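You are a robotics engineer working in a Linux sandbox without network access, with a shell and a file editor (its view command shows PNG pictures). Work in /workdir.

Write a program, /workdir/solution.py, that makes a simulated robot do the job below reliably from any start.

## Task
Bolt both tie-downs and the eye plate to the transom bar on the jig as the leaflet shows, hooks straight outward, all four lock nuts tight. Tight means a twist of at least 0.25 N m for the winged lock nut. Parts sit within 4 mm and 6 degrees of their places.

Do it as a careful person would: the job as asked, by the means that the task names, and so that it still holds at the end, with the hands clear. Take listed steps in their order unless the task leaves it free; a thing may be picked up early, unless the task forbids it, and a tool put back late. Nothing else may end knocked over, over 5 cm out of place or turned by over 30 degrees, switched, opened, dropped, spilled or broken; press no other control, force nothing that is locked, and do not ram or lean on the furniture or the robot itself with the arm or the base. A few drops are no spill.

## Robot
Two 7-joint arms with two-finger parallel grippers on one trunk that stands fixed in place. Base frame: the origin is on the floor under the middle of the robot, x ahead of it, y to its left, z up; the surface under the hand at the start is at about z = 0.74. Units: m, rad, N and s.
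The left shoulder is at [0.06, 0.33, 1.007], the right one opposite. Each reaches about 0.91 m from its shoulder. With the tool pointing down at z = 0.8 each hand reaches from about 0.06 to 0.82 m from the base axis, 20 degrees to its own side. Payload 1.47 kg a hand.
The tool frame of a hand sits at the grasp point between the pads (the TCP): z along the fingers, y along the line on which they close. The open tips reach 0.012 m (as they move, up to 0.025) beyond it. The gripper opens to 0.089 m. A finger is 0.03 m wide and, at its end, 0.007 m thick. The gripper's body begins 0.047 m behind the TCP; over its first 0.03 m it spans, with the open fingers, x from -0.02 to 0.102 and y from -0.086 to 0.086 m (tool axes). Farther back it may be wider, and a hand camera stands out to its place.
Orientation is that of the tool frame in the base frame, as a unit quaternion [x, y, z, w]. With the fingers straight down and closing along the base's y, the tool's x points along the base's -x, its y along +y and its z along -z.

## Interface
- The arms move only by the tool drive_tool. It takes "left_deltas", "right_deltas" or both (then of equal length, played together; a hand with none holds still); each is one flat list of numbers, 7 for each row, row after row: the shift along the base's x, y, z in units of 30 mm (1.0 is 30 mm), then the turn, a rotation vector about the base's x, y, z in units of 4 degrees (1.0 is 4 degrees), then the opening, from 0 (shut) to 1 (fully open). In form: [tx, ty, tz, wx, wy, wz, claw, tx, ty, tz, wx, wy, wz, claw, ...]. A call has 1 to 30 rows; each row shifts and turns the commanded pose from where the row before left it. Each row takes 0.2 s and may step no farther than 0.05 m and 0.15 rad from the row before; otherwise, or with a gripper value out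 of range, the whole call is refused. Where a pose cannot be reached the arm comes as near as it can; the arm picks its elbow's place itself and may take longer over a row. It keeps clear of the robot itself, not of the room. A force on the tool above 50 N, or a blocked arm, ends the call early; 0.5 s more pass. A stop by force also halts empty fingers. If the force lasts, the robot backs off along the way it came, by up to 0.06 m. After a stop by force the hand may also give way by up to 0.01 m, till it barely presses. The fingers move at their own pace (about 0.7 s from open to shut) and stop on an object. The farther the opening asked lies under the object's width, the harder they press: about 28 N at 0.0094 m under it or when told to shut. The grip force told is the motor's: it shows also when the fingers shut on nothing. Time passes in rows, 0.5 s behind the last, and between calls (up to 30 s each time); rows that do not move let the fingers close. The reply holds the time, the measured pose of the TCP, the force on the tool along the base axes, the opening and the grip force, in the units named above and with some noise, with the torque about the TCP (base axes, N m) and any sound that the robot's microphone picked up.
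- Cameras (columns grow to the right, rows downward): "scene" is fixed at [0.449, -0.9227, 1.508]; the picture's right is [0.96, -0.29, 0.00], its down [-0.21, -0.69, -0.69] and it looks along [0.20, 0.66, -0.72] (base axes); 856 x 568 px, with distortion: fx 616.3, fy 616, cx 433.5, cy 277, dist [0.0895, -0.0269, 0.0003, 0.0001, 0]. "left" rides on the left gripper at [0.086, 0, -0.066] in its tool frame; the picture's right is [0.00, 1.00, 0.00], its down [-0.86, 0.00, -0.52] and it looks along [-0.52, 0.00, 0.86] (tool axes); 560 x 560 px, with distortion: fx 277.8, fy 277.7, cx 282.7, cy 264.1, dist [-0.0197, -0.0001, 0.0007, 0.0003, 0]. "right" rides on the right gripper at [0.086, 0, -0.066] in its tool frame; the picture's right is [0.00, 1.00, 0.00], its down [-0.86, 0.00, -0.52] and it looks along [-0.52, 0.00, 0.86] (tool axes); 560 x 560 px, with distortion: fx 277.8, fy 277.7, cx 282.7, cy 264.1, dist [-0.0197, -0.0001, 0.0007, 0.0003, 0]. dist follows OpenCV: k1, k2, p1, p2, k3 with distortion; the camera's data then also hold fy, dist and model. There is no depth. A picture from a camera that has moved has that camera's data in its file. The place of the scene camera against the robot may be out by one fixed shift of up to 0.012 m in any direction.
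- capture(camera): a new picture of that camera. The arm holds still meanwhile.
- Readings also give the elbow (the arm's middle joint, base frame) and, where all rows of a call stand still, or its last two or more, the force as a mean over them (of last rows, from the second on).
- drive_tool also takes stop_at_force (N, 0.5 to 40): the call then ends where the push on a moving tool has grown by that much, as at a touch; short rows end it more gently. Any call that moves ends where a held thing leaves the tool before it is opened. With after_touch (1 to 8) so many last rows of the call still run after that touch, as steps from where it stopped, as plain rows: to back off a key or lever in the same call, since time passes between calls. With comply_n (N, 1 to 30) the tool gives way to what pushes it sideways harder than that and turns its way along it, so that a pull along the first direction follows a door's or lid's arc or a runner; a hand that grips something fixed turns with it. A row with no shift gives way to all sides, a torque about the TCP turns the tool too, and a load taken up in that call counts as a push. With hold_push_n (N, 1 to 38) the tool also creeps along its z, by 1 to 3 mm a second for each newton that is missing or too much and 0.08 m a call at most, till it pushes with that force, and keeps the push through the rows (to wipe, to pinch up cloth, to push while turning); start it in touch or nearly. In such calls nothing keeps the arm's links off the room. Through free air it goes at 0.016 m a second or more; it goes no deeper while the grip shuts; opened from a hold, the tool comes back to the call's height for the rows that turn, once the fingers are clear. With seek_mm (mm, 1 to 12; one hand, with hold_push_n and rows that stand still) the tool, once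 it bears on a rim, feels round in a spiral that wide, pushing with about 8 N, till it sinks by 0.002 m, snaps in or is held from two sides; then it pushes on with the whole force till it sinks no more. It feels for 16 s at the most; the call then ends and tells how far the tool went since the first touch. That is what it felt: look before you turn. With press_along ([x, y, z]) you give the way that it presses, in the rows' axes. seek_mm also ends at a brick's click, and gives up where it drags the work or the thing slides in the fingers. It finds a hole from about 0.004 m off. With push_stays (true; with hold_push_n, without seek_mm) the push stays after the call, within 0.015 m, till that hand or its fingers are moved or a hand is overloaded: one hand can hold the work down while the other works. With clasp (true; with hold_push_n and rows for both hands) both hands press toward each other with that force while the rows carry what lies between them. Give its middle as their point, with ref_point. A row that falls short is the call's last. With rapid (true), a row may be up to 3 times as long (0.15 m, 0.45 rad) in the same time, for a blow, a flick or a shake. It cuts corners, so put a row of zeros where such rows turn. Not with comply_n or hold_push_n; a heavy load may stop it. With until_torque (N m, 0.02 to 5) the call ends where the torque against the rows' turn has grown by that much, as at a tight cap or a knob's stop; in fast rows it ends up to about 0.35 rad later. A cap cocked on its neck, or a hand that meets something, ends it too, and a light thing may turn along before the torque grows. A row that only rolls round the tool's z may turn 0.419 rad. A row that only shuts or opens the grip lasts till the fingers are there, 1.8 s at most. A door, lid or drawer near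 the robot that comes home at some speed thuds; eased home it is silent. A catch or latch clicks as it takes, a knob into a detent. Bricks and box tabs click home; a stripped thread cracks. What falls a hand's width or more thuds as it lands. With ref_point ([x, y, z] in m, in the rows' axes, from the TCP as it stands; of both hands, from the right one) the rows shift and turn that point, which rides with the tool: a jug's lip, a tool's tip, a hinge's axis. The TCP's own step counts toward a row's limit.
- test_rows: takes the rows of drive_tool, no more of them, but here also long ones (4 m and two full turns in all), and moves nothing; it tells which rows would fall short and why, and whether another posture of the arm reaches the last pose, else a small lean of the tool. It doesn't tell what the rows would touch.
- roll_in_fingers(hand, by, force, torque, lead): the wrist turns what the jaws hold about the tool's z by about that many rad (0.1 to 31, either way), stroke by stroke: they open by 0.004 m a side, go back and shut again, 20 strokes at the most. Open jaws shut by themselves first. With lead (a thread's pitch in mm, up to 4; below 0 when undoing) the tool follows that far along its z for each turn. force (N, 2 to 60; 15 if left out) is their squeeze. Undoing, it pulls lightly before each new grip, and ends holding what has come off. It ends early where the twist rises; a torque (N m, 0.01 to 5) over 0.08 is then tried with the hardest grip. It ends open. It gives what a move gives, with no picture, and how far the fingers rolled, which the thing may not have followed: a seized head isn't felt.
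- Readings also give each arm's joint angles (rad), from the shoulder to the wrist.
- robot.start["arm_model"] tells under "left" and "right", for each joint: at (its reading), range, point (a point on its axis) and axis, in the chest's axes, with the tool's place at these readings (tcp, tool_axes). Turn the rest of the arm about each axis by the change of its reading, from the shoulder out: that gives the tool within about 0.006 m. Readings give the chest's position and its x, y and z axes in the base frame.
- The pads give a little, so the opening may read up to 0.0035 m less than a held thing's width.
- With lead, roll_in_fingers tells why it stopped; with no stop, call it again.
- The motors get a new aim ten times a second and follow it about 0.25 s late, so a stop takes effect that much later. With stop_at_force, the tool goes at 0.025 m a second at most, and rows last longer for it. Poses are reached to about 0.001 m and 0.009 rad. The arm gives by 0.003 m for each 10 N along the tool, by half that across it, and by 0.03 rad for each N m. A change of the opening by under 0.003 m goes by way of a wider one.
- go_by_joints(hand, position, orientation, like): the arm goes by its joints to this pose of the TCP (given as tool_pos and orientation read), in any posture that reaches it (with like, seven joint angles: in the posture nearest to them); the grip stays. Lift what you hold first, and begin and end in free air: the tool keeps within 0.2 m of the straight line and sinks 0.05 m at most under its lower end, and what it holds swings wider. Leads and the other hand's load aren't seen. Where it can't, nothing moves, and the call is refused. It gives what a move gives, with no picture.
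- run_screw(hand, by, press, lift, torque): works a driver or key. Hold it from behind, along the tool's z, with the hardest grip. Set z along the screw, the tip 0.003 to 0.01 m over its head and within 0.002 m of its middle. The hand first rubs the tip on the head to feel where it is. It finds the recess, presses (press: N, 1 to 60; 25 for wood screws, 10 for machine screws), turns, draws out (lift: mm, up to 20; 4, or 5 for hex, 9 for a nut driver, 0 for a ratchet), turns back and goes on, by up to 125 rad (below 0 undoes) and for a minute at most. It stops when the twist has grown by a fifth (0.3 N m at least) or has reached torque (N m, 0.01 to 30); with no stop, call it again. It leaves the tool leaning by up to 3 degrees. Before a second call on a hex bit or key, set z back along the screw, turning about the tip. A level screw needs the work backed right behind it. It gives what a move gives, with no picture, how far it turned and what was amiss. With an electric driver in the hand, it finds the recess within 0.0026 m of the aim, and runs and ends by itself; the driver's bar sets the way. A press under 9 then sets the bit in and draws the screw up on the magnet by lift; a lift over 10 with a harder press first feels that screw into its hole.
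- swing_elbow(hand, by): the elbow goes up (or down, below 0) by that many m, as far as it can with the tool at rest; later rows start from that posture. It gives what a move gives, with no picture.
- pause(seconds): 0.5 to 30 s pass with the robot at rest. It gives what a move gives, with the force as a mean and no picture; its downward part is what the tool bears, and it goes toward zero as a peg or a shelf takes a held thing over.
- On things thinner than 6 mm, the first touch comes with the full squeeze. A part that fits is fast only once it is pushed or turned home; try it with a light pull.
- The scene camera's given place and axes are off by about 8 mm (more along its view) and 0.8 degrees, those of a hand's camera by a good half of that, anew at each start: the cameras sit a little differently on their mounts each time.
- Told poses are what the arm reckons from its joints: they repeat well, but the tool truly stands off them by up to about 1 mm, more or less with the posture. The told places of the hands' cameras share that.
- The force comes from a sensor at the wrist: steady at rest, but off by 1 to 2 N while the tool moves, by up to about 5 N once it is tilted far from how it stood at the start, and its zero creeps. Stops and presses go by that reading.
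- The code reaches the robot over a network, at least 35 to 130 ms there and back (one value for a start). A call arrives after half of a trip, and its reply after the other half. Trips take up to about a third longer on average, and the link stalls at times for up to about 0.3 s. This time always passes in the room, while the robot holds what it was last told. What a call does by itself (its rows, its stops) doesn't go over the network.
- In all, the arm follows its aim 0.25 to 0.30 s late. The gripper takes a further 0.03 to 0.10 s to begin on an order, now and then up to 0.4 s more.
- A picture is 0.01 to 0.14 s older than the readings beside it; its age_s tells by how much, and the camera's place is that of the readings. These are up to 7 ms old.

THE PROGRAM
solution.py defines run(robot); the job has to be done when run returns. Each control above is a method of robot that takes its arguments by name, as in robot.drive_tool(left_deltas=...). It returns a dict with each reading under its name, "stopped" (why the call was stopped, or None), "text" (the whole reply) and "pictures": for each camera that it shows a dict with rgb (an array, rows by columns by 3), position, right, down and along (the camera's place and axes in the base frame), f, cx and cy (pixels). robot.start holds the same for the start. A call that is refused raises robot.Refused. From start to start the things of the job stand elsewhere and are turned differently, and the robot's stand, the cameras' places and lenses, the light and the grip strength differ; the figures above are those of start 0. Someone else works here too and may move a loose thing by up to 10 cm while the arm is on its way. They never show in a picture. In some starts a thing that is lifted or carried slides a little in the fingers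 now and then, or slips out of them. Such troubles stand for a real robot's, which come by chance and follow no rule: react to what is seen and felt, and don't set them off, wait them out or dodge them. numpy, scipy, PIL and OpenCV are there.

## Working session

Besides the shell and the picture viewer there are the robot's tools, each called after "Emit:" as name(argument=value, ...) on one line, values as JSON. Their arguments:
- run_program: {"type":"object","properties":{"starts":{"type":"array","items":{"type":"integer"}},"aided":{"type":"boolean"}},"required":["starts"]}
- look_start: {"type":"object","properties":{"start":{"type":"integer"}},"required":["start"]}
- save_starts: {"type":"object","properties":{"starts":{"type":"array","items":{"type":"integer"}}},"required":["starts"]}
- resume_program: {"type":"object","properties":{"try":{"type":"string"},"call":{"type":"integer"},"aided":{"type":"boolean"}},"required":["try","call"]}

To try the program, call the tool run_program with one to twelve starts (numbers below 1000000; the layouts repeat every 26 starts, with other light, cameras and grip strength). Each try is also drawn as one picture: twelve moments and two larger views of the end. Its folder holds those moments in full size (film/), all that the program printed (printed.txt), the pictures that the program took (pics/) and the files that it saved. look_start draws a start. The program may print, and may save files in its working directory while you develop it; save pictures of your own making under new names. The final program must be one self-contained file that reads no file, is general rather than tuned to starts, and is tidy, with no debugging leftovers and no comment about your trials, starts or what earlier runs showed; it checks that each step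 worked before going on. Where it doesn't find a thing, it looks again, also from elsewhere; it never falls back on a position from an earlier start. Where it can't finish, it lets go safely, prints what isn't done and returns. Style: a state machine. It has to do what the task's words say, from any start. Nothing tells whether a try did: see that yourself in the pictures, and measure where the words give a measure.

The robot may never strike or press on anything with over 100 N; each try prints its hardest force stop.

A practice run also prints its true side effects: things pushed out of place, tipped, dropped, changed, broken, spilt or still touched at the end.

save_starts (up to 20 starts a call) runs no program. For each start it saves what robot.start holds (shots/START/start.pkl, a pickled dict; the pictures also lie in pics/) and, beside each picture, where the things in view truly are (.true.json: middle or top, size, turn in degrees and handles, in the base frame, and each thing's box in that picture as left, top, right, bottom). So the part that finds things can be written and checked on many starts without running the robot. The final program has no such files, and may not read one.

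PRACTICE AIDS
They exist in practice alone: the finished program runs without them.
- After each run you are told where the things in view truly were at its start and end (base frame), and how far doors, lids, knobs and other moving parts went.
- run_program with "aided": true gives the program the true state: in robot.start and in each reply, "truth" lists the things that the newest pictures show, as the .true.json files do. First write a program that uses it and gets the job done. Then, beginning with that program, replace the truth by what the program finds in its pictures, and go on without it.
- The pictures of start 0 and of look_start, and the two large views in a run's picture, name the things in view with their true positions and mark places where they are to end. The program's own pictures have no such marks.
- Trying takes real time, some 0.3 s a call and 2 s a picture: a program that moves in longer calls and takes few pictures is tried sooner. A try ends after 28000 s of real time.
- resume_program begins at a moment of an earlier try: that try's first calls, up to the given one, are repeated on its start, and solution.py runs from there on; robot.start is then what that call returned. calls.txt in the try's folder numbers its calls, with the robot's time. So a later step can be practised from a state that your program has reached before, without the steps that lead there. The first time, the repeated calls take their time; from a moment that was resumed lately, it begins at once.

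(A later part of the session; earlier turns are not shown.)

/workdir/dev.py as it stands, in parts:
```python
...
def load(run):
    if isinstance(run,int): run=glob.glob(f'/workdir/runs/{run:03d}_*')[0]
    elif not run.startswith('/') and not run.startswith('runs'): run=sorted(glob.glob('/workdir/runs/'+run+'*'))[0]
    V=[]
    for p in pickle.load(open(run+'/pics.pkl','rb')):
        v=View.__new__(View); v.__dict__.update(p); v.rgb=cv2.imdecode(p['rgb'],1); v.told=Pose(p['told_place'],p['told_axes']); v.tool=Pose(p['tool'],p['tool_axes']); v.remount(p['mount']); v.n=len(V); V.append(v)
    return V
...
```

Emit:
run_program(starts=[183,184,188,190,191,192,193,194,198,199,200,202], aided=false)

```text
start 183: the program ran to its end; ended at 1521 s after 768 calls; force stops 0; side effects: none; picture: runs/031_start183/film.png
truly, at the start (base frame, m): short hex bolt middle [0.6, 0.162, 0.777], turned -98.0 degrees; wide backing washer middle [0.66, 0.424, 0.76], turned -93.0 degrees; small gold washer middle [0.559, -0.101, 0.76], turned -97.0 degrees; short hex bolt middle [0.594, 0.121, 0.777], turned -98.0 degrees; wide backing washer middle [0.657, 0.374, 0.76], turned -93.0 degrees; small gold washer middle [0.553, -0.144, 0.76], turned -97.0 degrees; short hex bolt middle [0.588, 0.079, 0.777], turned -98.0 degrees; wide backing washer middle [0.654, 0.324, 0.76], turned -93.0 degrees; small gold washer middle [0.548, -0.187, 0.76], turned -97.0 degrees; short hex bolt middle [0.582, 0.037, 0.777], turned -98.0 degrees; wide backing washer middle [0.651, 0.275, 0.76], turned -93.0 degrees; small gold washer middle [0.542, -0.229, 0.76], turned -97.0 degrees; transom bar middle [0.803, 0.044, 0.759], turned -94.0 degrees; gold eye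 plate middle [0.676, -0.254, 0.761], turned -143.0 degrees; retractable tie-down middle [0.813, 0.436, 0.771], turned 175.0 degrees; retractable tie-down middle [0.74, -0.415, 0.771], turned 0.0 degrees
truly, at the end (base frame, m): short hex bolt middle [0.685, 0.105, 0.785], turned -96.0 degrees; small gold washer middle [0.684, 0.104, 0.804], turned -125.0 degrees; short hex bolt middle [0.685, 0.033, 0.785], turned -97.0 degrees; small gold washer middle [0.685, 0.033, 0.804], turned -134.0 degrees; small gold washer middle [0.685, -0.063, 0.804], turned -44.0 degrees; small gold washer middle [0.685, -0.135, 0.804], turned -51.0 degrees; transom bar middle [0.685, -0.015, 0.781], turned -90.0 degrees; gold eye plate middle [0.685, -0.014, 0.82], turned -91.0 degrees; retractable tie-down middle [0.685, 0.194, 0.831], turned 89.0 degrees; retractable tie-down middle [0.684, -0.224, 0.831], turned -90.0 degrees; winged lock nut middle [0.685, -0.135, 0.816], turned -153.0 degrees; winged lock nut middle [0.685, -0.063, 0.816], turned -154.0 degrees; winged lock nut middle [0.685, 0.033, 0.816], turned -128.0 degrees; winged lock nut middle [0.685, 0.105, 0.816], turned 166.0 degrees; long peg strip middle [0.655, 0.349, 0.752], turned -93.0 degrees; bronze bush middle [0.285, -0.71, 0.746], turned 180.0 degrees
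approach: the wing nut is not where it was seen
done: all parts are mounted and all four nuts are tight

start 184: the program ran to its end; ended at 1434 s after 735 calls; force stops 0; side effects: none; picture: runs/031_start184/film.png
truly, at the start (base frame, m): short hex bolt middle [0.549, 0.092, 0.777], turned -81.0 degrees; wide backing washer middle [0.564, 0.365, 0.76], turned -104.0 degrees; small gold washer middle [0.584, -0.103, 0.76], turned -81.0 degrees; short hex bolt middle [0.555, 0.05, 0.777], turned -81.0 degrees; wide backing washer middle [0.552, 0.316, 0.76], turned -104.0 degrees; small gold washer middle [0.59, -0.146, 0.76], turned -81.0 degrees; short hex bolt middle [0.561, 0.009, 0.777], turned -81.0 degrees; wide backing washer middle [0.54, 0.268, 0.76], turned -104.0 degrees; small gold washer middle [0.597, -0.188, 0.76], turned -81.0 degrees; short hex bolt middle [0.568, -0.033, 0.777], turned -81.0 degrees; wide backing washer middle [0.527, 0.219, 0.76], turned -104.0 degrees; small gold washer middle [0.603, -0.231, 0.76], turned -81.0 degrees; transom bar middle [0.842, 0.002, 0.759], turned 98.0 degrees; gold eye plate middle [0.87, -0.43, 0.761], turned -109.0 degrees; retractable tie-down middle [0.719, 0.389, 0.771], turned 85.0 degrees; retractable tie-down middle [0.75, -0.518, 0.771], turned -84.0 degrees
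truly, at the end (base frame, m): short hex bolt middle [0.685, 0.055, 0.785], turned -96.0 degrees; small gold washer middle [0.685, 0.054, 0.804], turned -93.0 degrees; short hex bolt middle [0.685, -0.017, 0.785], turned -96.0 degrees; small gold washer middle [0.685, -0.018, 0.804], turned -46.0 degrees; short hex bolt middle [0.685, -0.113, 0.785], turned -96.0 degrees; small gold washer middle [0.685, -0.114, 0.804], turned -105.0 degrees; short hex bolt middle [0.685, -0.185, 0.785], turned -96.0 degrees; small gold washer middle [0.685, -0.186, 0.804], turned -117.0 degrees; transom bar middle [0.686, -0.066, 0.781], turned 90.0 degrees; gold eye plate middle [0.686, -0.066, 0.82], turned -90.0 degrees; retractable tie-down middle [0.686, 0.144, 0.831], turned 90.0 degrees; retractable tie-down middle [0.686, -0.276, 0.831], turned -90.0 degrees; winged lock nut middle [0.685, -0.017, 0.816], turned -134.0 degrees; winged lock nut middle [0.685, 0.055, 0.816], turned -124.0 degrees; winged lock nut middle [0.685, -0.113, 0.816], turned -153.0 degrees; winged lock nut middle [0.685, -0.185, 0.816], turned -164.0 degrees
done: all parts are mounted and all four nuts are tight

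start 188: the program ran to its end; ended at 1616 s after 816 calls; force stops 0; side effects: none; picture: runs/031_start188/film.png
truly, at the start (base frame, m): short hex bolt middle [0.552, 0.127, 0.777], turned -96.0 degrees; wide backing washer middle [0.569, 0.364, 0.76], turned -81.0 degrees; small gold washer middle [0.55, -0.062, 0.76], turned -86.0 degrees; short hex bolt middle [0.547, 0.085, 0.777], turned -96.0 degrees; wide backing washer middle [0.577, 0.315, 0.76], turned -81.0 degrees; small gold washer middle [0.554, -0.105, 0.76], turned -86.0 degrees; short hex bolt middle [0.543, 0.044, 0.777], turned -96.0 degrees; wide backing washer middle [0.585, 0.265, 0.76], turned -81.0 degrees; small gold washer middle [0.557, -0.148, 0.76], turned -86.0 degrees; short hex bolt middle [0.539, 0.002, 0.777], turned -96.0 degrees; wide backing washer middle [0.592, 0.216, 0.76], turned -81.0 degrees; small gold washer middle [0.56, -0.191, 0.76], turned -86.0 degrees; transom bar middle [0.818, 0.092, 0.759], turned 82.0 degrees; gold eye plate middle [0.623, -0.076, 0.761], turned 94.0 degrees; retractable tie-down middle [0.684, 0.312, 0.771], turned 80.0 degrees; retractable tie-down middle [0.736, -0.47, 0.771], turned -17.0 degrees
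truly, at the end (base frame, m): short hex bolt middle [0.685, 0.055, 0.785], turned -97.0 degrees; small gold washer middle [0.685, 0.054, 0.804], turned -109.0 degrees; short hex bolt middle [0.685, -0.017, 0.785], turned -96.0 degrees; small gold washer middle [0.685, -0.018, 0.804], turned -44.0 degrees; small gold washer middle [0.685, -0.114, 0.804], turned -50.0 degrees; small gold washer middle [0.685, -0.186, 0.804], turned -42.0 degrees; transom bar middle [0.685, -0.066, 0.781], turned 90.0 degrees; gold eye plate middle [0.685, -0.066, 0.82], turned 90.0 degrees; retractable tie-down middle [0.686, 0.144, 0.831], turned 90.0 degrees; retractable tie-down middle [0.686, -0.276, 0.831], turned -90.0 degrees; winged lock nut middle [0.685, -0.017, 0.816], turned 64.0 degrees; winged lock nut middle [0.685, -0.113, 0.816], turned -149.0 degrees; winged lock nut middle [0.685, -0.185, 0.816], turned -162.0 degrees; winged lock nut middle [0.685, 0.055, 0.816], turned -30.0 degrees; long peg strip middle [0.581, 0.29, 0.752], turned -81.0 degrees; bronze bush middle [0.285, -0.76, 0.746], turned 180.0 degrees
approach: the gold washer is not where it was seen
done: all parts are mounted and all four nuts are tight

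start 190: the program ran to its end; ended at 1585 s after 809 calls; force stops 0; side effects: none; picture: runs/031_start190/film.png
truly, at the start (base frame, m): short hex bolt middle [0.533, 0.038, 0.777], turned -67.0 degrees; wide backing washer middle [0.567, 0.346, 0.76], turned -89.0 degrees; small gold washer middle [0.547, -0.175, 0.76], turned -78.0 degrees; short hex bolt middle [0.549, -0.001, 0.777], turned -67.0 degrees; wide backing washer middle [0.568, 0.296, 0.76], turned -89.0 degrees; small gold washer middle [0.556, -0.217, 0.76], turned -78.0 degrees; short hex bolt middle [0.566, -0.04, 0.777], turned -67.0 degrees; wide backing washer middle [0.569, 0.246, 0.76], turned -89.0 degrees; small gold washer middle [0.565, -0.259, 0.76], turned -78.0 degrees; short hex bolt middle [0.582, -0.078, 0.777], turned -67.0 degrees; wide backing washer middle [0.569, 0.196, 0.76], turned -89.0 degrees; small gold washer middle [0.575, -0.301, 0.76], turned -78.0 degrees; transom bar middle [0.812, -0.058, 0.759], turned -91.0 degrees; gold eye plate middle [0.728, -0.624, 0.761], turned -9.0 degrees; retractable tie-down middle [0.645, 0.246, 0.771], turned -87.0 degrees; retractable tie-down middle [0.785, -0.489, 0.771], turned 7.0 degrees
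truly, at the end (base frame, m): short hex bolt middle [0.685, 0.005, 0.785], turned -96.0 degrees; small gold washer middle [0.685, 0.005, 0.804], turned -45.0 degrees; short hex bolt middle [0.685, -0.067, 0.785], turned -97.0 degrees; small gold washer middle [0.685, -0.068, 0.804], turned -45.0 degrees; short hex bolt middle [0.685, -0.163, 0.785], turned -96.0 degrees; small gold washer middle [0.685, -0.163, 0.804], turned -105.0 degrees; small gold washer middle [0.685, -0.235, 0.804], turned -31.0 degrees; transom bar middle [0.685, -0.115, 0.781], turned -90.0 degrees; gold eye plate middle [0.685, -0.115, 0.82], turned 90.0 degrees; retractable tie-down middle [0.686, 0.095, 0.831], turned 90.0 degrees; retractable tie-down middle [0.685, -0.324, 0.831], turned -90.0 degrees; winged lock nut middle [0.685, -0.067, 0.816], turned 48.0 degrees; winged lock nut middle [0.685, 0.005, 0.816], turned 38.0 degrees; winged lock nut middle [0.685, -0.235, 0.816], turned 18.0 degrees; winged lock nut middle [0.685, -0.163, 0.816], turned -170.0 degrees; long peg strip middle [0.568, 0.271, 0.752], turned -89.0 degrees
approach: the wing nut is not where it was seen
done: all parts are mounted and all four nuts are tight

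start 191: the program ran to its end; ended at 1522 s after 761 calls; force stops 0; side effects: none; picture: runs/031_start191/film.png
truly, at the start (base frame, m): short hex bolt middle [0.541, 0.112, 0.777], turned -97.0 degrees; wide backing washer middle [0.609, 0.394, 0.76], turned -81.0 degrees; small gold washer middle [0.577, -0.104, 0.76], turned -85.0 degrees; short hex bolt middle [0.536, 0.07, 0.777], turned -97.0 degrees; wide backing washer middle [0.617, 0.345, 0.76], turned -81.0 degrees; small gold washer middle [0.581, -0.147, 0.76], turned -85.0 degrees; short hex bolt middle [0.531, 0.028, 0.777], turned -97.0 degrees; wide backing washer middle [0.625, 0.295, 0.76], turned -81.0 degrees; small gold washer middle [0.584, -0.19, 0.76], turned -85.0 degrees; short hex bolt middle [0.526, -0.013, 0.777], turned -97.0 degrees; wide backing washer middle [0.633, 0.246, 0.76], turned -81.0 degrees; small gold washer middle [0.588, -0.233, 0.76], turned -85.0 degrees; transom bar middle [0.825, -0.061, 0.759], turned -86.0 degrees; gold eye plate middle [0.56, -0.339, 0.761], turned -66.0 degrees; retractable tie-down middle [0.798, 0.34, 0.771], turned -113.0 degrees; retractable tie-down middle [0.792, -0.385, 0.771], turned -8.0 degrees
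truly, at the end (base frame, m): short hex bolt middle [0.685, 0.055, 0.785], turned -96.0 degrees; small gold washer middle [0.684, 0.054, 0.804], turned -99.0 degrees; short hex bolt middle [0.685, -0.017, 0.785], turned -96.0 degrees; small gold washer middle [0.684, -0.018, 0.804], turned -43.0 degrees; short hex bolt middle [0.685, -0.113, 0.785], turned -96.0 degrees; small gold washer middle [0.684, -0.113, 0.804], turned -53.0 degrees; small gold washer middle [0.685, -0.185, 0.804], turned -115.0 degrees; transom bar middle [0.684, -0.065, 0.781], turned -90.0 degrees; gold eye plate middle [0.685, -0.064, 0.82], turned -90.0 degrees; retractable tie-down middle [0.685, 0.144, 0.831], turned 90.0 degrees; retractable tie-down middle [0.685, -0.275, 0.831], turned -90.0 degrees; winged lock nut middle [0.685, -0.017, 0.816], turned 172.0 degrees; winged lock nut middle [0.685, -0.185, 0.816], turned 18.0 degrees; winged lock nut middle [0.685, -0.113, 0.816], turned -155.0 degrees; winged lock nut middle [0.685, 0.055, 0.816], turned 168.0 degrees; long peg strip middle [0.62, 0.319, 0.752], turned -81.0 degrees
done: all parts are mounted and all four nuts are tight

start 192: the program ran to its end; ended at 1387 s after 708 calls; force stops 0; side effects: none; picture: runs/031_start192/film.png
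truly, at the start (base frame, m): short hex bolt middle [0.586, 0.042, 0.777], turned -86.0 degrees; wide backing washer middle [0.59, 0.278, 0.76], turned -82.0 degrees; small gold washer middle [0.572, -0.198, 0.76], turned -100.0 degrees; short hex bolt middle [0.588, 0.0, 0.777], turned -86.0 degrees; wide backing washer middle [0.597, 0.228, 0.76], turned -82.0 degrees; small gold washer middle [0.565, -0.24, 0.76], turned -100.0 degrees; short hex bolt middle [0.591, -0.042, 0.777], turned -86.0 degrees; wide backing washer middle [0.603, 0.179, 0.76], turned -82.0 degrees; small gold washer middle [0.557, -0.283, 0.76], turned -100.0 degrees; short hex bolt middle [0.594, -0.084, 0.777], turned -86.0 degrees; wide backing washer middle [0.61, 0.129, 0.76], turned -82.0 degrees; small gold washer middle [0.549, -0.325, 0.76], turned -100.0 degrees; transom bar middle [0.786, -0.192, 0.759], turned -92.0 degrees; gold eye plate middle [0.865, -0.191, 0.761], turned -86.0 degrees; retractable tie-down middle [0.827, 0.227, 0.771], turned -11.0 degrees; retractable tie-down middle [0.712, -0.566, 0.771], turned -135.0 degrees
truly, at the end (base frame, m): short hex bolt middle [0.685, 0.005, 0.785], turned -96.0 degrees; small gold washer middle [0.685, 0.004, 0.804], turned -122.0 degrees; small gold washer middle [0.685, -0.164, 0.804], turned -60.0 degrees; small gold washer middle [0.685, -0.236, 0.804], turned -45.0 degrees; transom bar middle [0.685, -0.116, 0.781], turned -90.0 degrees; gold eye plate middle [0.685, -0.115, 0.82], turned -90.0 degrees; retractable tie-down middle [0.685, 0.094, 0.831], turned 90.0 degrees; retractable tie-down middle [0.684, -0.326, 0.831], turned -90.0 degrees; winged lock nut middle [0.685, 0.005, 0.816], turned -135.0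 degrees; winged lock nut middle [0.685, -0.235, 0.816], turned 17.0 degrees; winged lock nut middle [0.685, -0.163, 0.816], turned -153.0 degrees; winged lock nut middle [0.685, -0.067, 0.816], turned 28.0 degrees; short peg strip middle [0.561, -0.262, 0.752], turned -100.0 degrees; blue butt cup middle [0.575, 0.712, 0.754], turned -90.0 degrees; long peg strip middle [0.6, 0.203, 0.752], turned -82.0 degrees; orange lure cup middle [0.66, 0.727, 0.776], turned -90.0 degrees
done: all parts are mounted and all four nuts are tight

start 193: the program ran to its end; ended at 1603 s after 825 calls; force stops 0; side effects: none; picture: runs/031_start193/film.png
truly, at the start (base frame, m): short hex bolt middle [0.559, 0.112, 0.777], turned -87.0 degrees; wide backing washer middle [0.544, 0.363, 0.76], turned -86.0 degrees; small gold washer middle [0.582, -0.183, 0.76], turned -65.0 degrees; short hex bolt middle [0.561, 0.07, 0.777], turned -87.0 degrees; wide backing washer middle [0.547, 0.313, 0.76], turned -86.0 degrees; small gold washer middle [0.6, -0.222, 0.76], turned -65.0 degrees; short hex bolt middle [0.563, 0.028, 0.777], turned -87.0 degrees; wide backing washer middle [0.551, 0.263, 0.76], turned -86.0 degrees; small gold washer middle [0.618, -0.261, 0.76], turned -65.0 degrees; short hex bolt middle [0.565, -0.014, 0.777], turned -87.0 degrees; wide backing washer middle [0.555, 0.213, 0.76], turned -86.0 degrees; small gold washer middle [0.636, -0.3, 0.76], turned -65.0 degrees; transom bar middle [0.838, -0.033, 0.759], turned -88.0 degrees; gold eye plate middle [0.796, -0.386, 0.761], turned -179.0 degrees; retractable tie-down middle [0.67, 0.393, 0.771], turned -104.0 degrees; retractable tie-down middle [0.786, -0.53, 0.771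], turned 21.0 degrees
truly, at the end (base frame, m): short hex bolt middle [0.685, 0.055, 0.785], turned -96.0 degrees; small gold washer middle [0.685, 0.055, 0.804], turned -30.0 degrees; short hex bolt middle [0.685, -0.017, 0.785], turned -96.0 degrees; small gold washer middle [0.685, -0.017, 0.804], turned -64.0 degrees; small gold washer middle [0.685, -0.114, 0.804], turned 22.0 degrees; small gold washer middle [0.685, -0.186, 0.804], turned -83.0 degrees; transom bar middle [0.686, -0.066, 0.781], turned -90.0 degrees; gold eye plate middle [0.685, -0.066, 0.82], turned 90.0 degrees; retractable tie-down middle [0.686, 0.144, 0.831], turned 90.0 degrees; retractable tie-down middle [0.685, -0.275, 0.831], turned -90.0 degrees; winged lock nut middle [0.685, 0.055, 0.816], turned 166.0 degrees; winged lock nut middle [0.685, -0.017, 0.816], turned -139.0 degrees; winged lock nut middle [0.685, -0.113, 0.816], turned 27.0 degrees; winged lock nut middle [0.685, -0.185, 0.816], turned 17.0 degrees; long peg strip middle [0.549, 0.288, 0.752], turned -86.0 degrees; short peg strip middle [0.609, -0.242, 0.752], turned -65.0 degrees
done: all parts are mounted and all four nuts are tight

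start 194: the program ran to its end; ended at 1514 s after 765 calls; force stops 0; side effects: none; picture: runs/031_start194/film.png
truly, at the start (base frame, m): short hex bolt middle [0.534, 0.218, 0.777], turned -94.0 degrees; wide backing washer middle [0.684, 0.43, 0.76], turned -109.0 degrees; small gold washer middle [0.561, 0.002, 0.76], turned -89.0 degrees; short hex bolt middle [0.531, 0.176, 0.777], turned -94.0 degrees; wide backing washer middle [0.668, 0.383, 0.76], turned -109.0 degrees; small gold washer middle [0.562, -0.041, 0.76], turned -89.0 degrees; short hex bolt middle [0.527, 0.135, 0.777], turned -94.0 degrees; wide backing washer middle [0.652, 0.336, 0.76], turned -109.0 degrees; small gold washer middle [0.562, -0.084, 0.76], turned -89.0 degrees; short hex bolt middle [0.524, 0.093, 0.777], turned -94.0 degrees; wide backing washer middle [0.636, 0.288, 0.76], turned -109.0 degrees; small gold washer middle [0.563, -0.127, 0.76], turned -89.0 degrees; transom bar middle [0.855, 0.079, 0.759], turned -91.0 degrees; gold eye plate middle [0.626, -0.398, 0.761], turned 152.0 degrees; retractable tie-down middle [0.861, 0.445, 0.771], turned 10.0 degrees; retractable tie-down middle [0.824, -0.279, 0.771], turned -2.0 degrees
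truly, at the end (base frame, m): short hex bolt middle [0.685, 0.155, 0.785], turned -96.0 degrees; small gold washer middle [0.686, 0.154, 0.804], turned -86.0 degrees; short hex bolt middle [0.685, 0.083, 0.785], turned -96.0 degrees; small gold washer middle [0.684, 0.082, 0.804], turned -35.0 degrees; small gold washer middle [0.685, -0.014, 0.804], turned -47.0 degrees; small gold washer middle [0.685, -0.086, 0.804], turned -71.0 degrees; transom bar middle [0.685, 0.034, 0.781], turned -90.0 degrees; gold eye plate middle [0.685, 0.034, 0.82], turned 90.0 degrees; retractable tie-down middle [0.685, 0.243, 0.831], turned 90.0 degrees; retractable tie-down middle [0.686, -0.175, 0.831], turned -89.0 degrees; winged lock nut middle [0.685, 0.083, 0.816], turned -18.0 degrees; winged lock nut middle [0.685, 0.155, 0.816], turned 168.0 degrees; winged lock nut middle [0.685, -0.013, 0.816], turned 15.0 degrees; winged lock nut middle [0.685, -0.085, 0.816], turned 24.0 degrees; bronze bush middle [0.285, -0.66, 0.746], turned 180.0 degrees; long peg strip middle [0.66, 0.359, 0.752], turned -109.0 degrees
done: all parts are mounted and all four nuts are tight

start 198: the program ran to its end; ended at 1468 s after 764 calls; force stops 0; side effects: none; picture: runs/031_start198/film.png
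truly, at the start (base frame, m): short hex bolt middle [0.564, 0.195, 0.777], turned -77.0 degrees; wide backing washer middle [0.612, 0.467, 0.76], turned -105.0 degrees; small gold washer middle [0.555, -0.042, 0.76], turned -87.0 degrees; short hex bolt middle [0.573, 0.154, 0.777], turned -77.0 degrees; wide backing washer middle [0.599, 0.419, 0.76], turned -105.0 degrees; small gold washer middle [0.557, -0.085, 0.76], turned -87.0 degrees; short hex bolt middle [0.583, 0.113, 0.777], turned -77.0 degrees; wide backing washer middle [0.586, 0.371, 0.76], turned -105.0 degrees; small gold washer middle [0.56, -0.128, 0.76], turned -87.0 degrees; short hex bolt middle [0.592, 0.072, 0.777], turned -77.0 degrees; wide backing washer middle [0.573, 0.323, 0.76], turned -105.0 degrees; small gold washer middle [0.562, -0.171, 0.76], turned -87.0 degrees; transom bar middle [0.789, 0.016, 0.759], turned 104.0 degrees; gold eye plate middle [0.789, -0.295, 0.761], turned -10.0 degrees; retractable tie-down middle [0.738, 0.417, 0.771], turned 69.0 degrees; retractable tie-down middle [0.665, -0.442, 0.771], turned -89.0 degrees
truly, at the end (base frame, m): short hex bolt middle [0.685, 0.155, 0.785], turned -96.0 degrees; small gold washer middle [0.685, 0.154, 0.804], turned -73.0 degrees; short hex bolt middle [0.685, 0.083, 0.785], turned -96.0 degrees; small gold washer middle [0.685, 0.082, 0.804], turned -36.0 degrees; short hex bolt middle [0.685, -0.013, 0.785], turned -96.0 degrees; small gold washer middle [0.685, -0.014, 0.804], turned -46.0 degrees; short hex bolt middle [0.685, -0.085, 0.785], turned -96.0 degrees; small gold washer middle [0.685, -0.086, 0.804], turned -83.0 degrees; transom bar middle [0.685, 0.034, 0.781], turned 90.0 degrees; gold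 eye plate middle [0.685, 0.035, 0.82], turned -90.0 degrees; retractable tie-down middle [0.685, 0.244, 0.831], turned 90.0 degrees; retractable tie-down middle [0.685, -0.176, 0.831], turned -90.0 degrees; winged lock nut middle [0.685, -0.013, 0.816], turned -145.0 degrees; winged lock nut middle [0.685, 0.155, 0.816], turned -14.0 degrees; winged lock nut middle [0.685, 0.083, 0.816], turned 37.0 degrees; winged lock nut middle [0.685, -0.085, 0.816], turned -150.0 degrees
approach: the wing nut is not where it was seen
done: all parts are mounted and all four nuts are tight

start 199: the program ran to its end; ended at 1574 s after 808 calls; force stops 0; side effects: none; picture: runs/031_start199/film.png
truly, at the start (base frame, m): short hex bolt middle [0.526, 0.06, 0.777], turned -71.0 degrees; wide backing washer middle [0.614, 0.316, 0.76], turned -107.0 degrees; small gold washer middle [0.521, -0.127, 0.76], turned -85.0 degrees; short hex bolt middle [0.54, 0.02, 0.777], turned -71.0 degrees; wide backing washer middle [0.599, 0.269, 0.76], turned -107.0 degrees; small gold washer middle [0.525, -0.17, 0.76], turned -85.0 degrees; short hex bolt middle [0.554, -0.019, 0.777], turned -71.0 degrees; wide backing washer middle [0.585, 0.221, 0.76], turned -107.0 degrees; small gold washer middle [0.529, -0.213, 0.76], turned -85.0 degrees; short hex bolt middle [0.568, -0.059, 0.777], turned -71.0 degrees; wide backing washer middle [0.57, 0.173, 0.76], turned -107.0 degrees; small gold washer middle [0.533, -0.256, 0.76], turned -85.0 degrees; transom bar middle [0.842, -0.058, 0.759], turned -88.0 degrees; gold eye plate middle [0.762, -0.39, 0.761], turned 94.0 degrees; retractable tie-down middle [0.716, 0.282, 0.771], turned -105.0 degrees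; retractable tie-down middle [0.723, -0.587, 0.771], turned -78.0 degrees
truly, at the end (base frame, m): short hex bolt middle [0.685, 0.005, 0.785], turned -96.0 degrees; small gold washer middle [0.685, 0.005, 0.804], turned -48.0 degrees; short hex bolt middle [0.685, -0.067, 0.785], turned -97.0 degrees; small gold washer middle [0.685, -0.068, 0.804], turned -44.0 degrees; short hex bolt middle [0.685, -0.163, 0.785], turned -96.0 degrees; small gold washer middle [0.686, -0.163, 0.804], turned -37.0 degrees; transom bar middle [0.685, -0.115, 0.781], turned -90.0 degrees; gold eye plate middle [0.686, -0.115, 0.82], turned 90.0 degrees; retractable tie-down middle [0.686, 0.095, 0.831], turned 90.0 degrees; retractable tie-down middle [0.685, -0.325, 0.831], turned -90.0 degrees; winged lock nut middle [0.685, 0.005, 0.816], turned -25.0 degrees; winged lock nut middle [0.685, -0.163, 0.816], turned -154.0 degrees; winged lock nut middle [0.685, -0.235, 0.816], turned -164.0 degrees; long peg strip middle [0.592, 0.245, 0.752], turned -107.0 degrees; short peg strip middle [0.527, -0.192, 0.752], turned -85.0 degrees
drag: the part has slipped out of the fingers
done: all parts are mounted and all four nuts are tight

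start 200: the program ran to its end; ended at 1799 s after 900 calls; force stops 0; side effects: none; picture: runs/031_start200/film.png
truly, at the start (base frame, m): short hex bolt middle [0.551, 0.119, 0.777], turned -96.0 degrees; wide backing washer middle [0.649, 0.39, 0.76], turned -75.0 degrees; small gold washer middle [0.586, -0.188, 0.76], turned -75.0 degrees; short hex bolt middle [0.547, 0.077, 0.777], turned -96.0 degrees; wide backing washer middle [0.662, 0.341, 0.76], turned -75.0 degrees; small gold washer middle [0.597, -0.229, 0.76], turned -75.0 degrees; short hex bolt middle [0.543, 0.035, 0.777], turned -96.0 degrees; wide backing washer middle [0.675, 0.293, 0.76], turned -75.0 degrees; small gold washer middle [0.609, -0.271, 0.76], turned -75.0 degrees; short hex bolt middle [0.538, -0.006, 0.777], turned -96.0 degrees; wide backing washer middle [0.689, 0.245, 0.76], turned -75.0 degrees; small gold washer middle [0.62, -0.312, 0.76], turned -75.0 degrees; transom bar middle [0.815, -0.065, 0.759], turned -90.0 degrees; gold eye plate middle [0.736, -0.189, 0.761], turned -90.0 degrees; retractable tie-down middle [0.885, 0.369, 0.771], turned 109.0 degrees; retractable tie-down middle [0.839, -0.502, 0.771], turned -20.0 degrees
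truly, at the end (base frame, m): short hex bolt middle [0.685, 0.055, 0.785], turned -156.0 degrees; small gold washer middle [0.684, 0.054, 0.804], turned -34.0 degrees; short hex bolt middle [0.685, -0.017, 0.785], turned -97.0 degrees; small gold washer middle [0.685, -0.017, 0.804], turned -98.0 degrees; small gold washer middle [0.685, -0.113, 0.804], turned 12.0 degrees; small gold washer middle [0.685, -0.185, 0.804], turned -136.0 degrees; transom bar middle [0.685, -0.065, 0.781], turned -90.0 degrees; gold eye plate middle [0.685, -0.065, 0.82], turned -90.0 degrees; retractable tie-down middle [0.684, 0.145, 0.831], turned 90.0 degrees; retractable tie-down middle [0.685, -0.275, 0.831], turned -90.0 degrees; winged lock nut middle [0.685, -0.185, 0.816], turned -166.0 degrees; winged lock nut middle [0.685, -0.017, 0.816], turned 12.0 degrees; winged lock nut middle [0.685, 0.055, 0.816], turned 169.0 degrees; winged lock nut middle [0.685, -0.113, 0.816], turned -154.0 degrees; short peg strip middle [0.603, -0.25, 0.752], turned -75.0 degrees; long peg strip middle [0.669, 0.317, 0.752], turned -75.0 degrees
align: the part has slipped out of the fingers
pick: the fingers did not close on the bolt
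approach: the tie-down is not where it was seen
approach: the tie-down is not where it was seen
done: all parts are mounted and all four nuts are tight

start 202: the program ran to its end; ended at 1448 s after 734 calls; force stops 0; side effects: none; picture: runs/031_start202/film.png
truly, at the start (base frame, m): short hex bolt middle [0.576, 0.219, 0.777], turned -95.0 degrees; wide backing washer middle [0.63, 0.441, 0.76], turned -110.0 degrees; small gold washer middle [0.584, 0.001, 0.76], turned -101.0 degrees; short hex bolt middle [0.573, 0.177, 0.777], turned -95.0 degrees; wide backing washer middle [0.613, 0.394, 0.76], turned -110.0 degrees; small gold washer middle [0.576, -0.041, 0.76], turned -101.0 degrees; short hex bolt middle [0.569, 0.135, 0.777], turned -95.0 degrees; wide backing washer middle [0.595, 0.347, 0.76], turned -110.0 degrees; small gold washer middle [0.568, -0.083, 0.76], turned -101.0 degrees; short hex bolt middle [0.565, 0.094, 0.777], turned -95.0 degrees; wide backing washer middle [0.578, 0.3, 0.76], turned -110.0 degrees; small gold washer middle [0.559, -0.126, 0.76], turned -101.0 degrees; transom bar middle [0.802, 0.108, 0.759], turned -70.0 degrees; gold eye plate middle [0.556, -0.267, 0.761], turned 63.0 degrees; retractable tie-down middle [0.823, 0.506, 0.771], turned 158.0 degrees; retractable tie-down middle [0.839, -0.339, 0.771], turned 128.0 degrees
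truly, at the end (base frame, m): short hex bolt middle [0.685, 0.155, 0.785], turned -96.0 degrees; small gold washer middle [0.685, 0.154, 0.804], turned -104.0 degrees; short hex bolt middle [0.685, 0.083, 0.785], turned -96.0 degrees; small gold washer middle [0.685, 0.083, 0.804], turned -132.0 degrees; small gold washer middle [0.685, -0.013, 0.804], turned -99.0 degrees; small gold washer middle [0.685, -0.086, 0.804], turned -84.0 degrees; transom bar middle [0.685, 0.035, 0.781], turned -90.0 degrees; gold eye plate middle [0.685, 0.035, 0.82], turned 90.0 degrees; retractable tie-down middle [0.686, 0.244, 0.831], turned 90.0 degrees; retractable tie-down middle [0.684, -0.175, 0.831], turned -90.0 degrees; winged lock nut middle [0.685, -0.085, 0.816], turned -154.0 degrees; winged lock nut middle [0.685, 0.083, 0.816], turned 169.0 degrees; winged lock nut middle [0.685, -0.013, 0.816], turned 14.0 degrees; winged lock nut middle [0.685, 0.155, 0.816], turned -12.0 degrees; long peg strip middle [0.604, 0.37, 0.752], turned -110.0 degrees; bronze bush middle [0.285, -0.66, 0.746], turned 180.0 degrees
done: all parts are mounted and all four nuts are tight
```

```bash
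cd /workdir; cp solution.py old/final_031.py; ls runs/031_start199 runs/031_start199/film; head -5 runs/031_start199/calls.txt | cut -c1-300; tail -22 runs/031_start199/calls.txt | cut -c1-260; ls runs/031_start199/pics | tail -4
```

```text
runs/031_start199:
calls.txt
film
film.png
pics
printed.txt
solution.py

runs/031_start199/film:
00_0s.png
01_43s.png
02_118s.png
03_170s.png
04_237s.png
05_368s.png
06_510s.png
07_792s.png
08_930s.png
09_1091s.png
10_1348s.png
11_1574s.png
1 3.7 s go_by_joints
2 7.1 s go_by_joints
3 9.5 s drive_tool
4 9.6 s capture
5 12.3 s drive_tool
787 1527.7 s drive_tool
788 1529.1 s drive_tool
789 1531.9 s drive_tool
790 1534.9 s drive_tool
791 1536.4 s drive_tool
792 1539.2 s drive_tool
793 1542.2 s drive_tool
794 1543.6 s drive_tool
795 1549.5 s drive_tool
796 1552.5 s drive_tool
797 1553.9 s drive_tool
798 1557.3 s drive_tool
799 1558.9 s drive_tool
800 1560.5 s drive_tool
801 1562.2 s drive_tool
802 1563.8 s drive_tool
803 1565.4 s drive_tool
804 1566.6 s drive_tool
805 1568.0 s drive_tool
806 1568.9 s go_by_joints
807 1573.1 s drive_tool
808 1574.3 s go_by_joints
807_right.json
807_right.png
809_right.json
809_right.png
```

View /workdir/runs/031_start199/film.png

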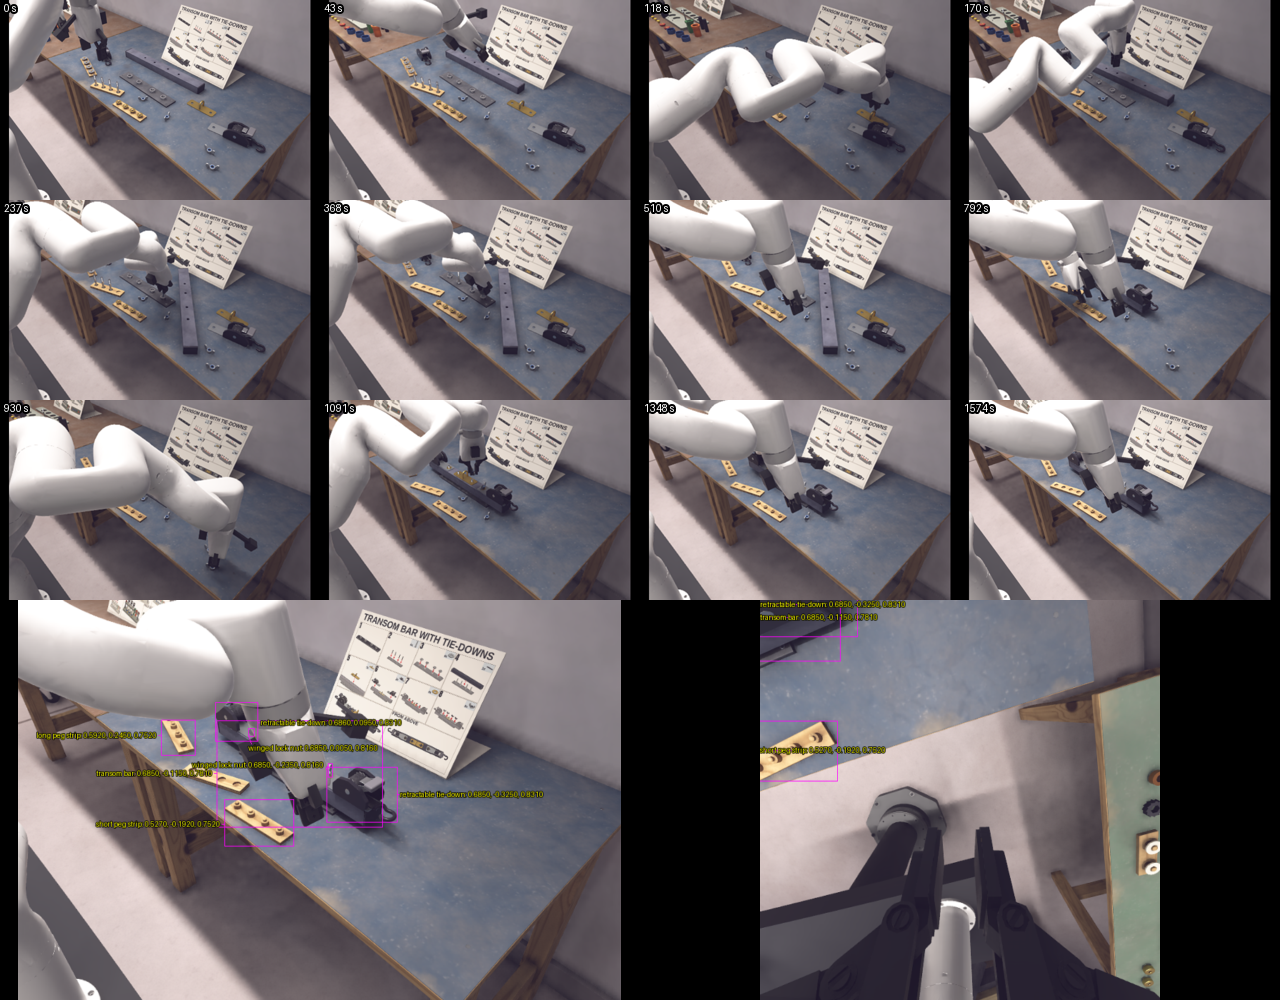

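```bash
cd /workdir; ls runs/031_start199/pics | wc -l; ls runs/031_start199/pics | tail -30 | tr '\n' ' '; echo; cat runs/031_start199/pics/807_right.json | cut -c1-700; echo; cat runs/031_start199/printed.txt; for d in runs/031_*; do cmp $d/solution.py solution.py; done
```

```text
246
635_right.json 635_right.png 637_right.json 637_right.png 639_right.json 639_right.png 700_left.json 700_left.png 707_left.json 707_left.png 768_left.json 768_left.png 770_left.json 770_left.png 774_right.json 774_right.png 776_right.json 776_right.png 778_right.json 778_right.png 783_right.json 783_right.png 798_right.json 798_right.png 805_right.json 805_right.png 807_right.json 807_right.png 809_right.json 809_right.png 
{"position": [0.6715, 0.0012, 0.9306], "right": [0.8691, -0.4946, -0.0022], "down": [-0.4199, -0.7403, 0.525], "along": [-0.2613, -0.4553, -0.8511], "f": 277.8, "cx": 282.7, "cy": 264.1, "fy": 277.7, "dist": [-0.0197, -0.0001, 0.0007, 0.0003, 0], "model": "radial", "age_s": 0.072}

drag: the part has slipped out of the fingers
done: all parts are mounted and all four nuts are tight
```

```bash
cd /workdir; python3 - <<'E'
import glob,json,cv2,numpy as np,re
ys={183:-.015,184:-.065,188:-.065,190:-.115,191:-.065,192:-.115,193:-.065,194:.035,198:.035,199:-.115,200:-.065,202:.035}
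tiles=[]
for n,y in ys.items():
    best=None
    fs=sorted(glob.glob(f'runs/031_start{n}/pics/*.json'),key=lambda f:int(re.findall(r'(\d+)_\w+\.json',f)[0]))
    fs=[f for f in fs if 'true' not in f and 'scene' not in f]
    for f in fs[-5:]:
        c=json.load(open(f)); A=np.array([c['right'],c['down'],c['along']])
        P=(np.array([[.685,y+d,.82] for d in(-.12,-.048,.048,.12)])-c['position'])@A.T
        u=P[:,:2]/np.maximum(P[:,2:],1e-3)*c['f']+[c['cx'],c['cy']]
        k=((u>10)&(u<550)).all(1).sum()
        if best is None or k>=best[0]: best=(k,f)
    im=cv2.resize(cv2.imread(best[1].replace('.json','.png')),(400,400),interpolation=cv2.INTER_AREA)
    cv2.putText(im,f"{n} {best[1].split('/')[-1][:-5]}",(5,20),0,.6,(0,255,255),2); tiles.append(im)
cv2.imwrite('view/end031.png',np.vstack([np.hstack(tiles[i:i+4]) for i in(0,4,8)]))
fs=['635_right','700_left','707_left','768_left','770_left','807_right']
cv2.imwrite('view/end199.png',np.vstack([np.hstack([cv2.imread(f'runs/031_start199/pics/{f}.png') for f in fs[i:i+3]]) for i in (0,3)]))
E
```

```text
(no output)
```

View /workdir/view/end031.png

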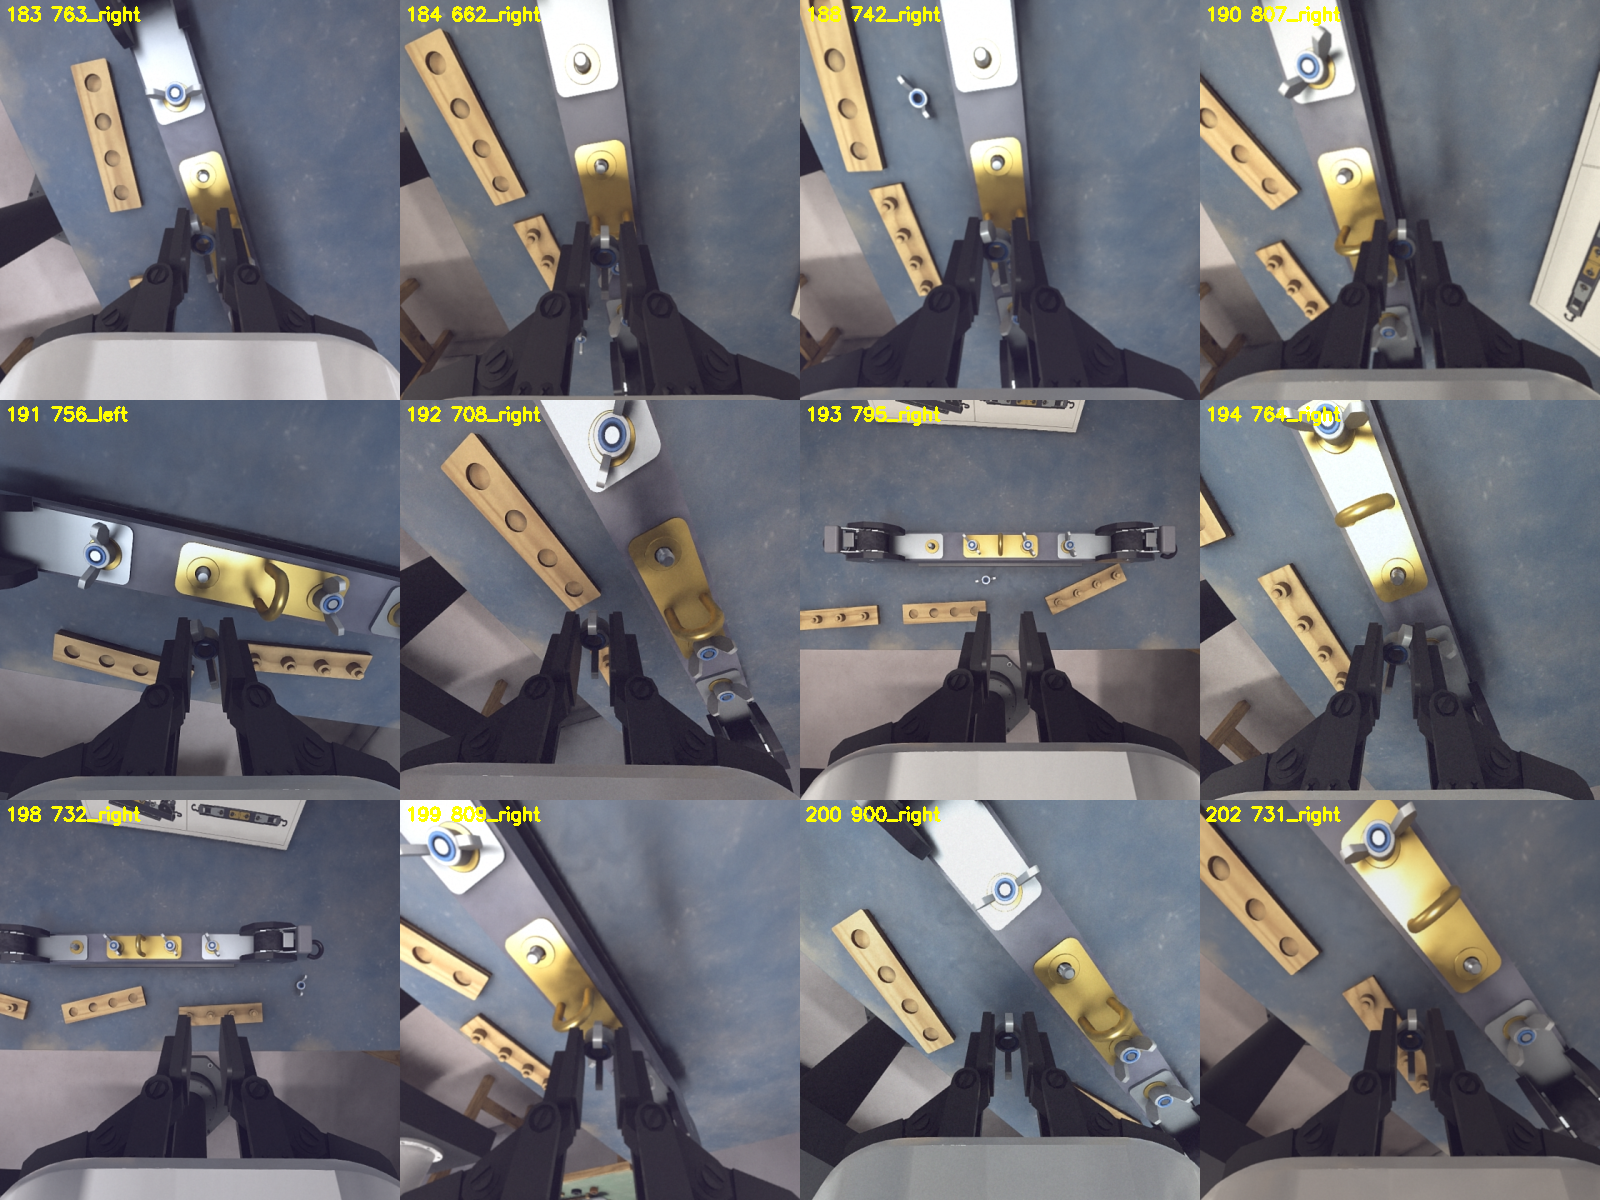

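View /workdir/view/end199.png

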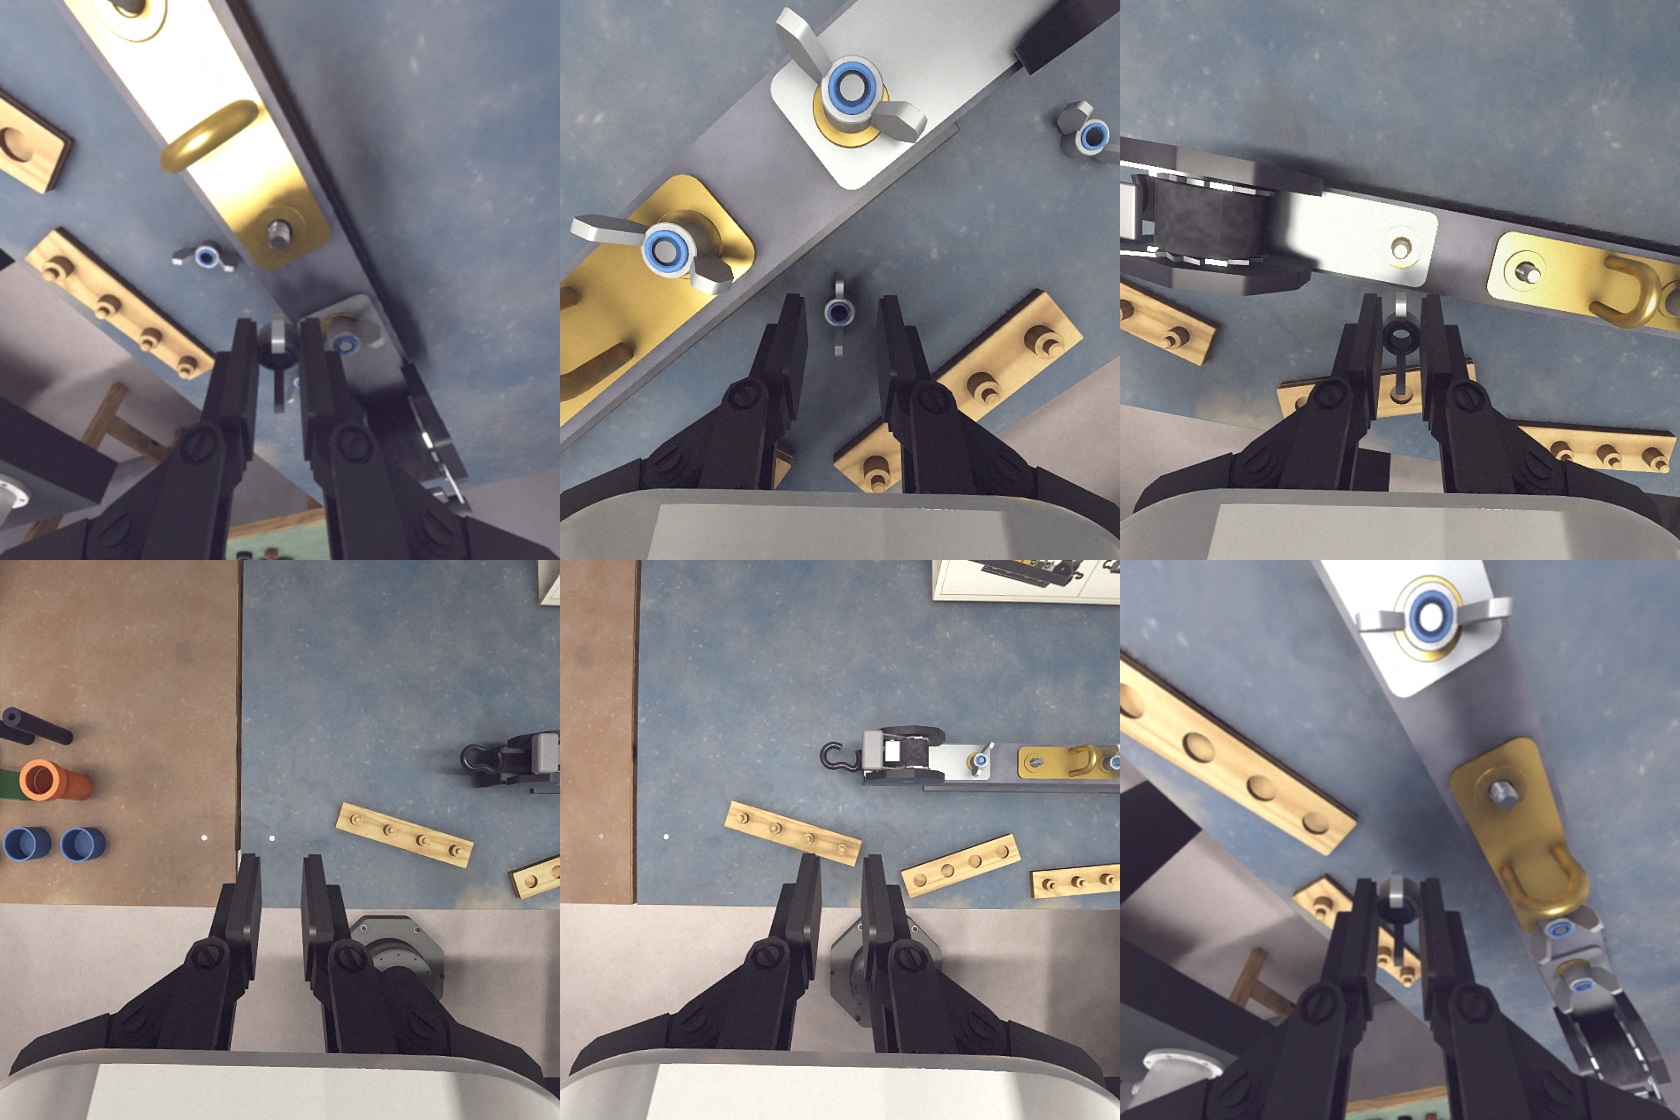

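```bash
cd /workdir; python3 - <<'E'
import cv2,numpy as np,json,glob
print(glob.glob('runs/031_start199/pics/*scene*'))
ims=[cv2.imread(f'runs/031_start199/film/{f}.png') for f in('10_1348s','11_1574s')]
print(ims[0].shape)
h,w=ims[0].shape[:2]
cv2.imwrite('view/z199.png',np.hstack([cv2.resize(i[int(.2*h):int(.65*h),int(.27*w):int(.67*w)],None,fx=2.4,fy=2.4,interpolation=cv2.INTER_CUBIC) for i in ims]))
E
grep -n capture runs/031_start199/calls.txt | tail -3; awk '$1>=740' runs/031_start199/calls.txt | awk '{printf "%s:%s ",$1,$2}'
```

```text
['runs/031_start199/pics/000_scene.png', 'runs/031_start199/pics/000_scene.json']
(400, 640, 3)
746:746 1441.7 s capture
748:748 1443.4 s capture
750:750 1446.4 s capture
740:1430.6 741:1431.7 742:1432.7 743:1433.9 744:1435.7 745:1441.6 746:1441.7 747:1443.3 748:1443.4 749:1446.3 750:1446.4 751:1448.3 752:1450.4 753:1451.6 754:1452.8 755:1454.1 756:1456.3 757:1457.8 758:1460.0 759:1461.4 760:1463.0 761:1464.0 762:1465.4 763:1468.2 764:1469.6 765:1473.2 766:1476.2 767:1477.7 768:1480.5 769:1483.5 770:1484.9 771:1487.8 772:1490.9 773:1492.3 774:1495.1 775:1498.2 776:1499.6 777:1502.5 778:1505.5 779:1506.9 780:1509.7 781:1512.8 782:1514.2 783:1517.4 784:1520.4 785:1521.8 786:1524.7 787:1527.7 788:1529.1 789:1531.9 790:1534.9 791:1536.4 792:1539.2 793:1542.2 794:1543.6 795:1549.5 796:1552.5 797:1553.9 798:1557.3 799:1558.9 800:1560.5 801:1562.2 802:1563.8 803:1565.4 804:1566.6 805:1568.0 806:1568.9 807:1573.1 808:1574.3 
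```

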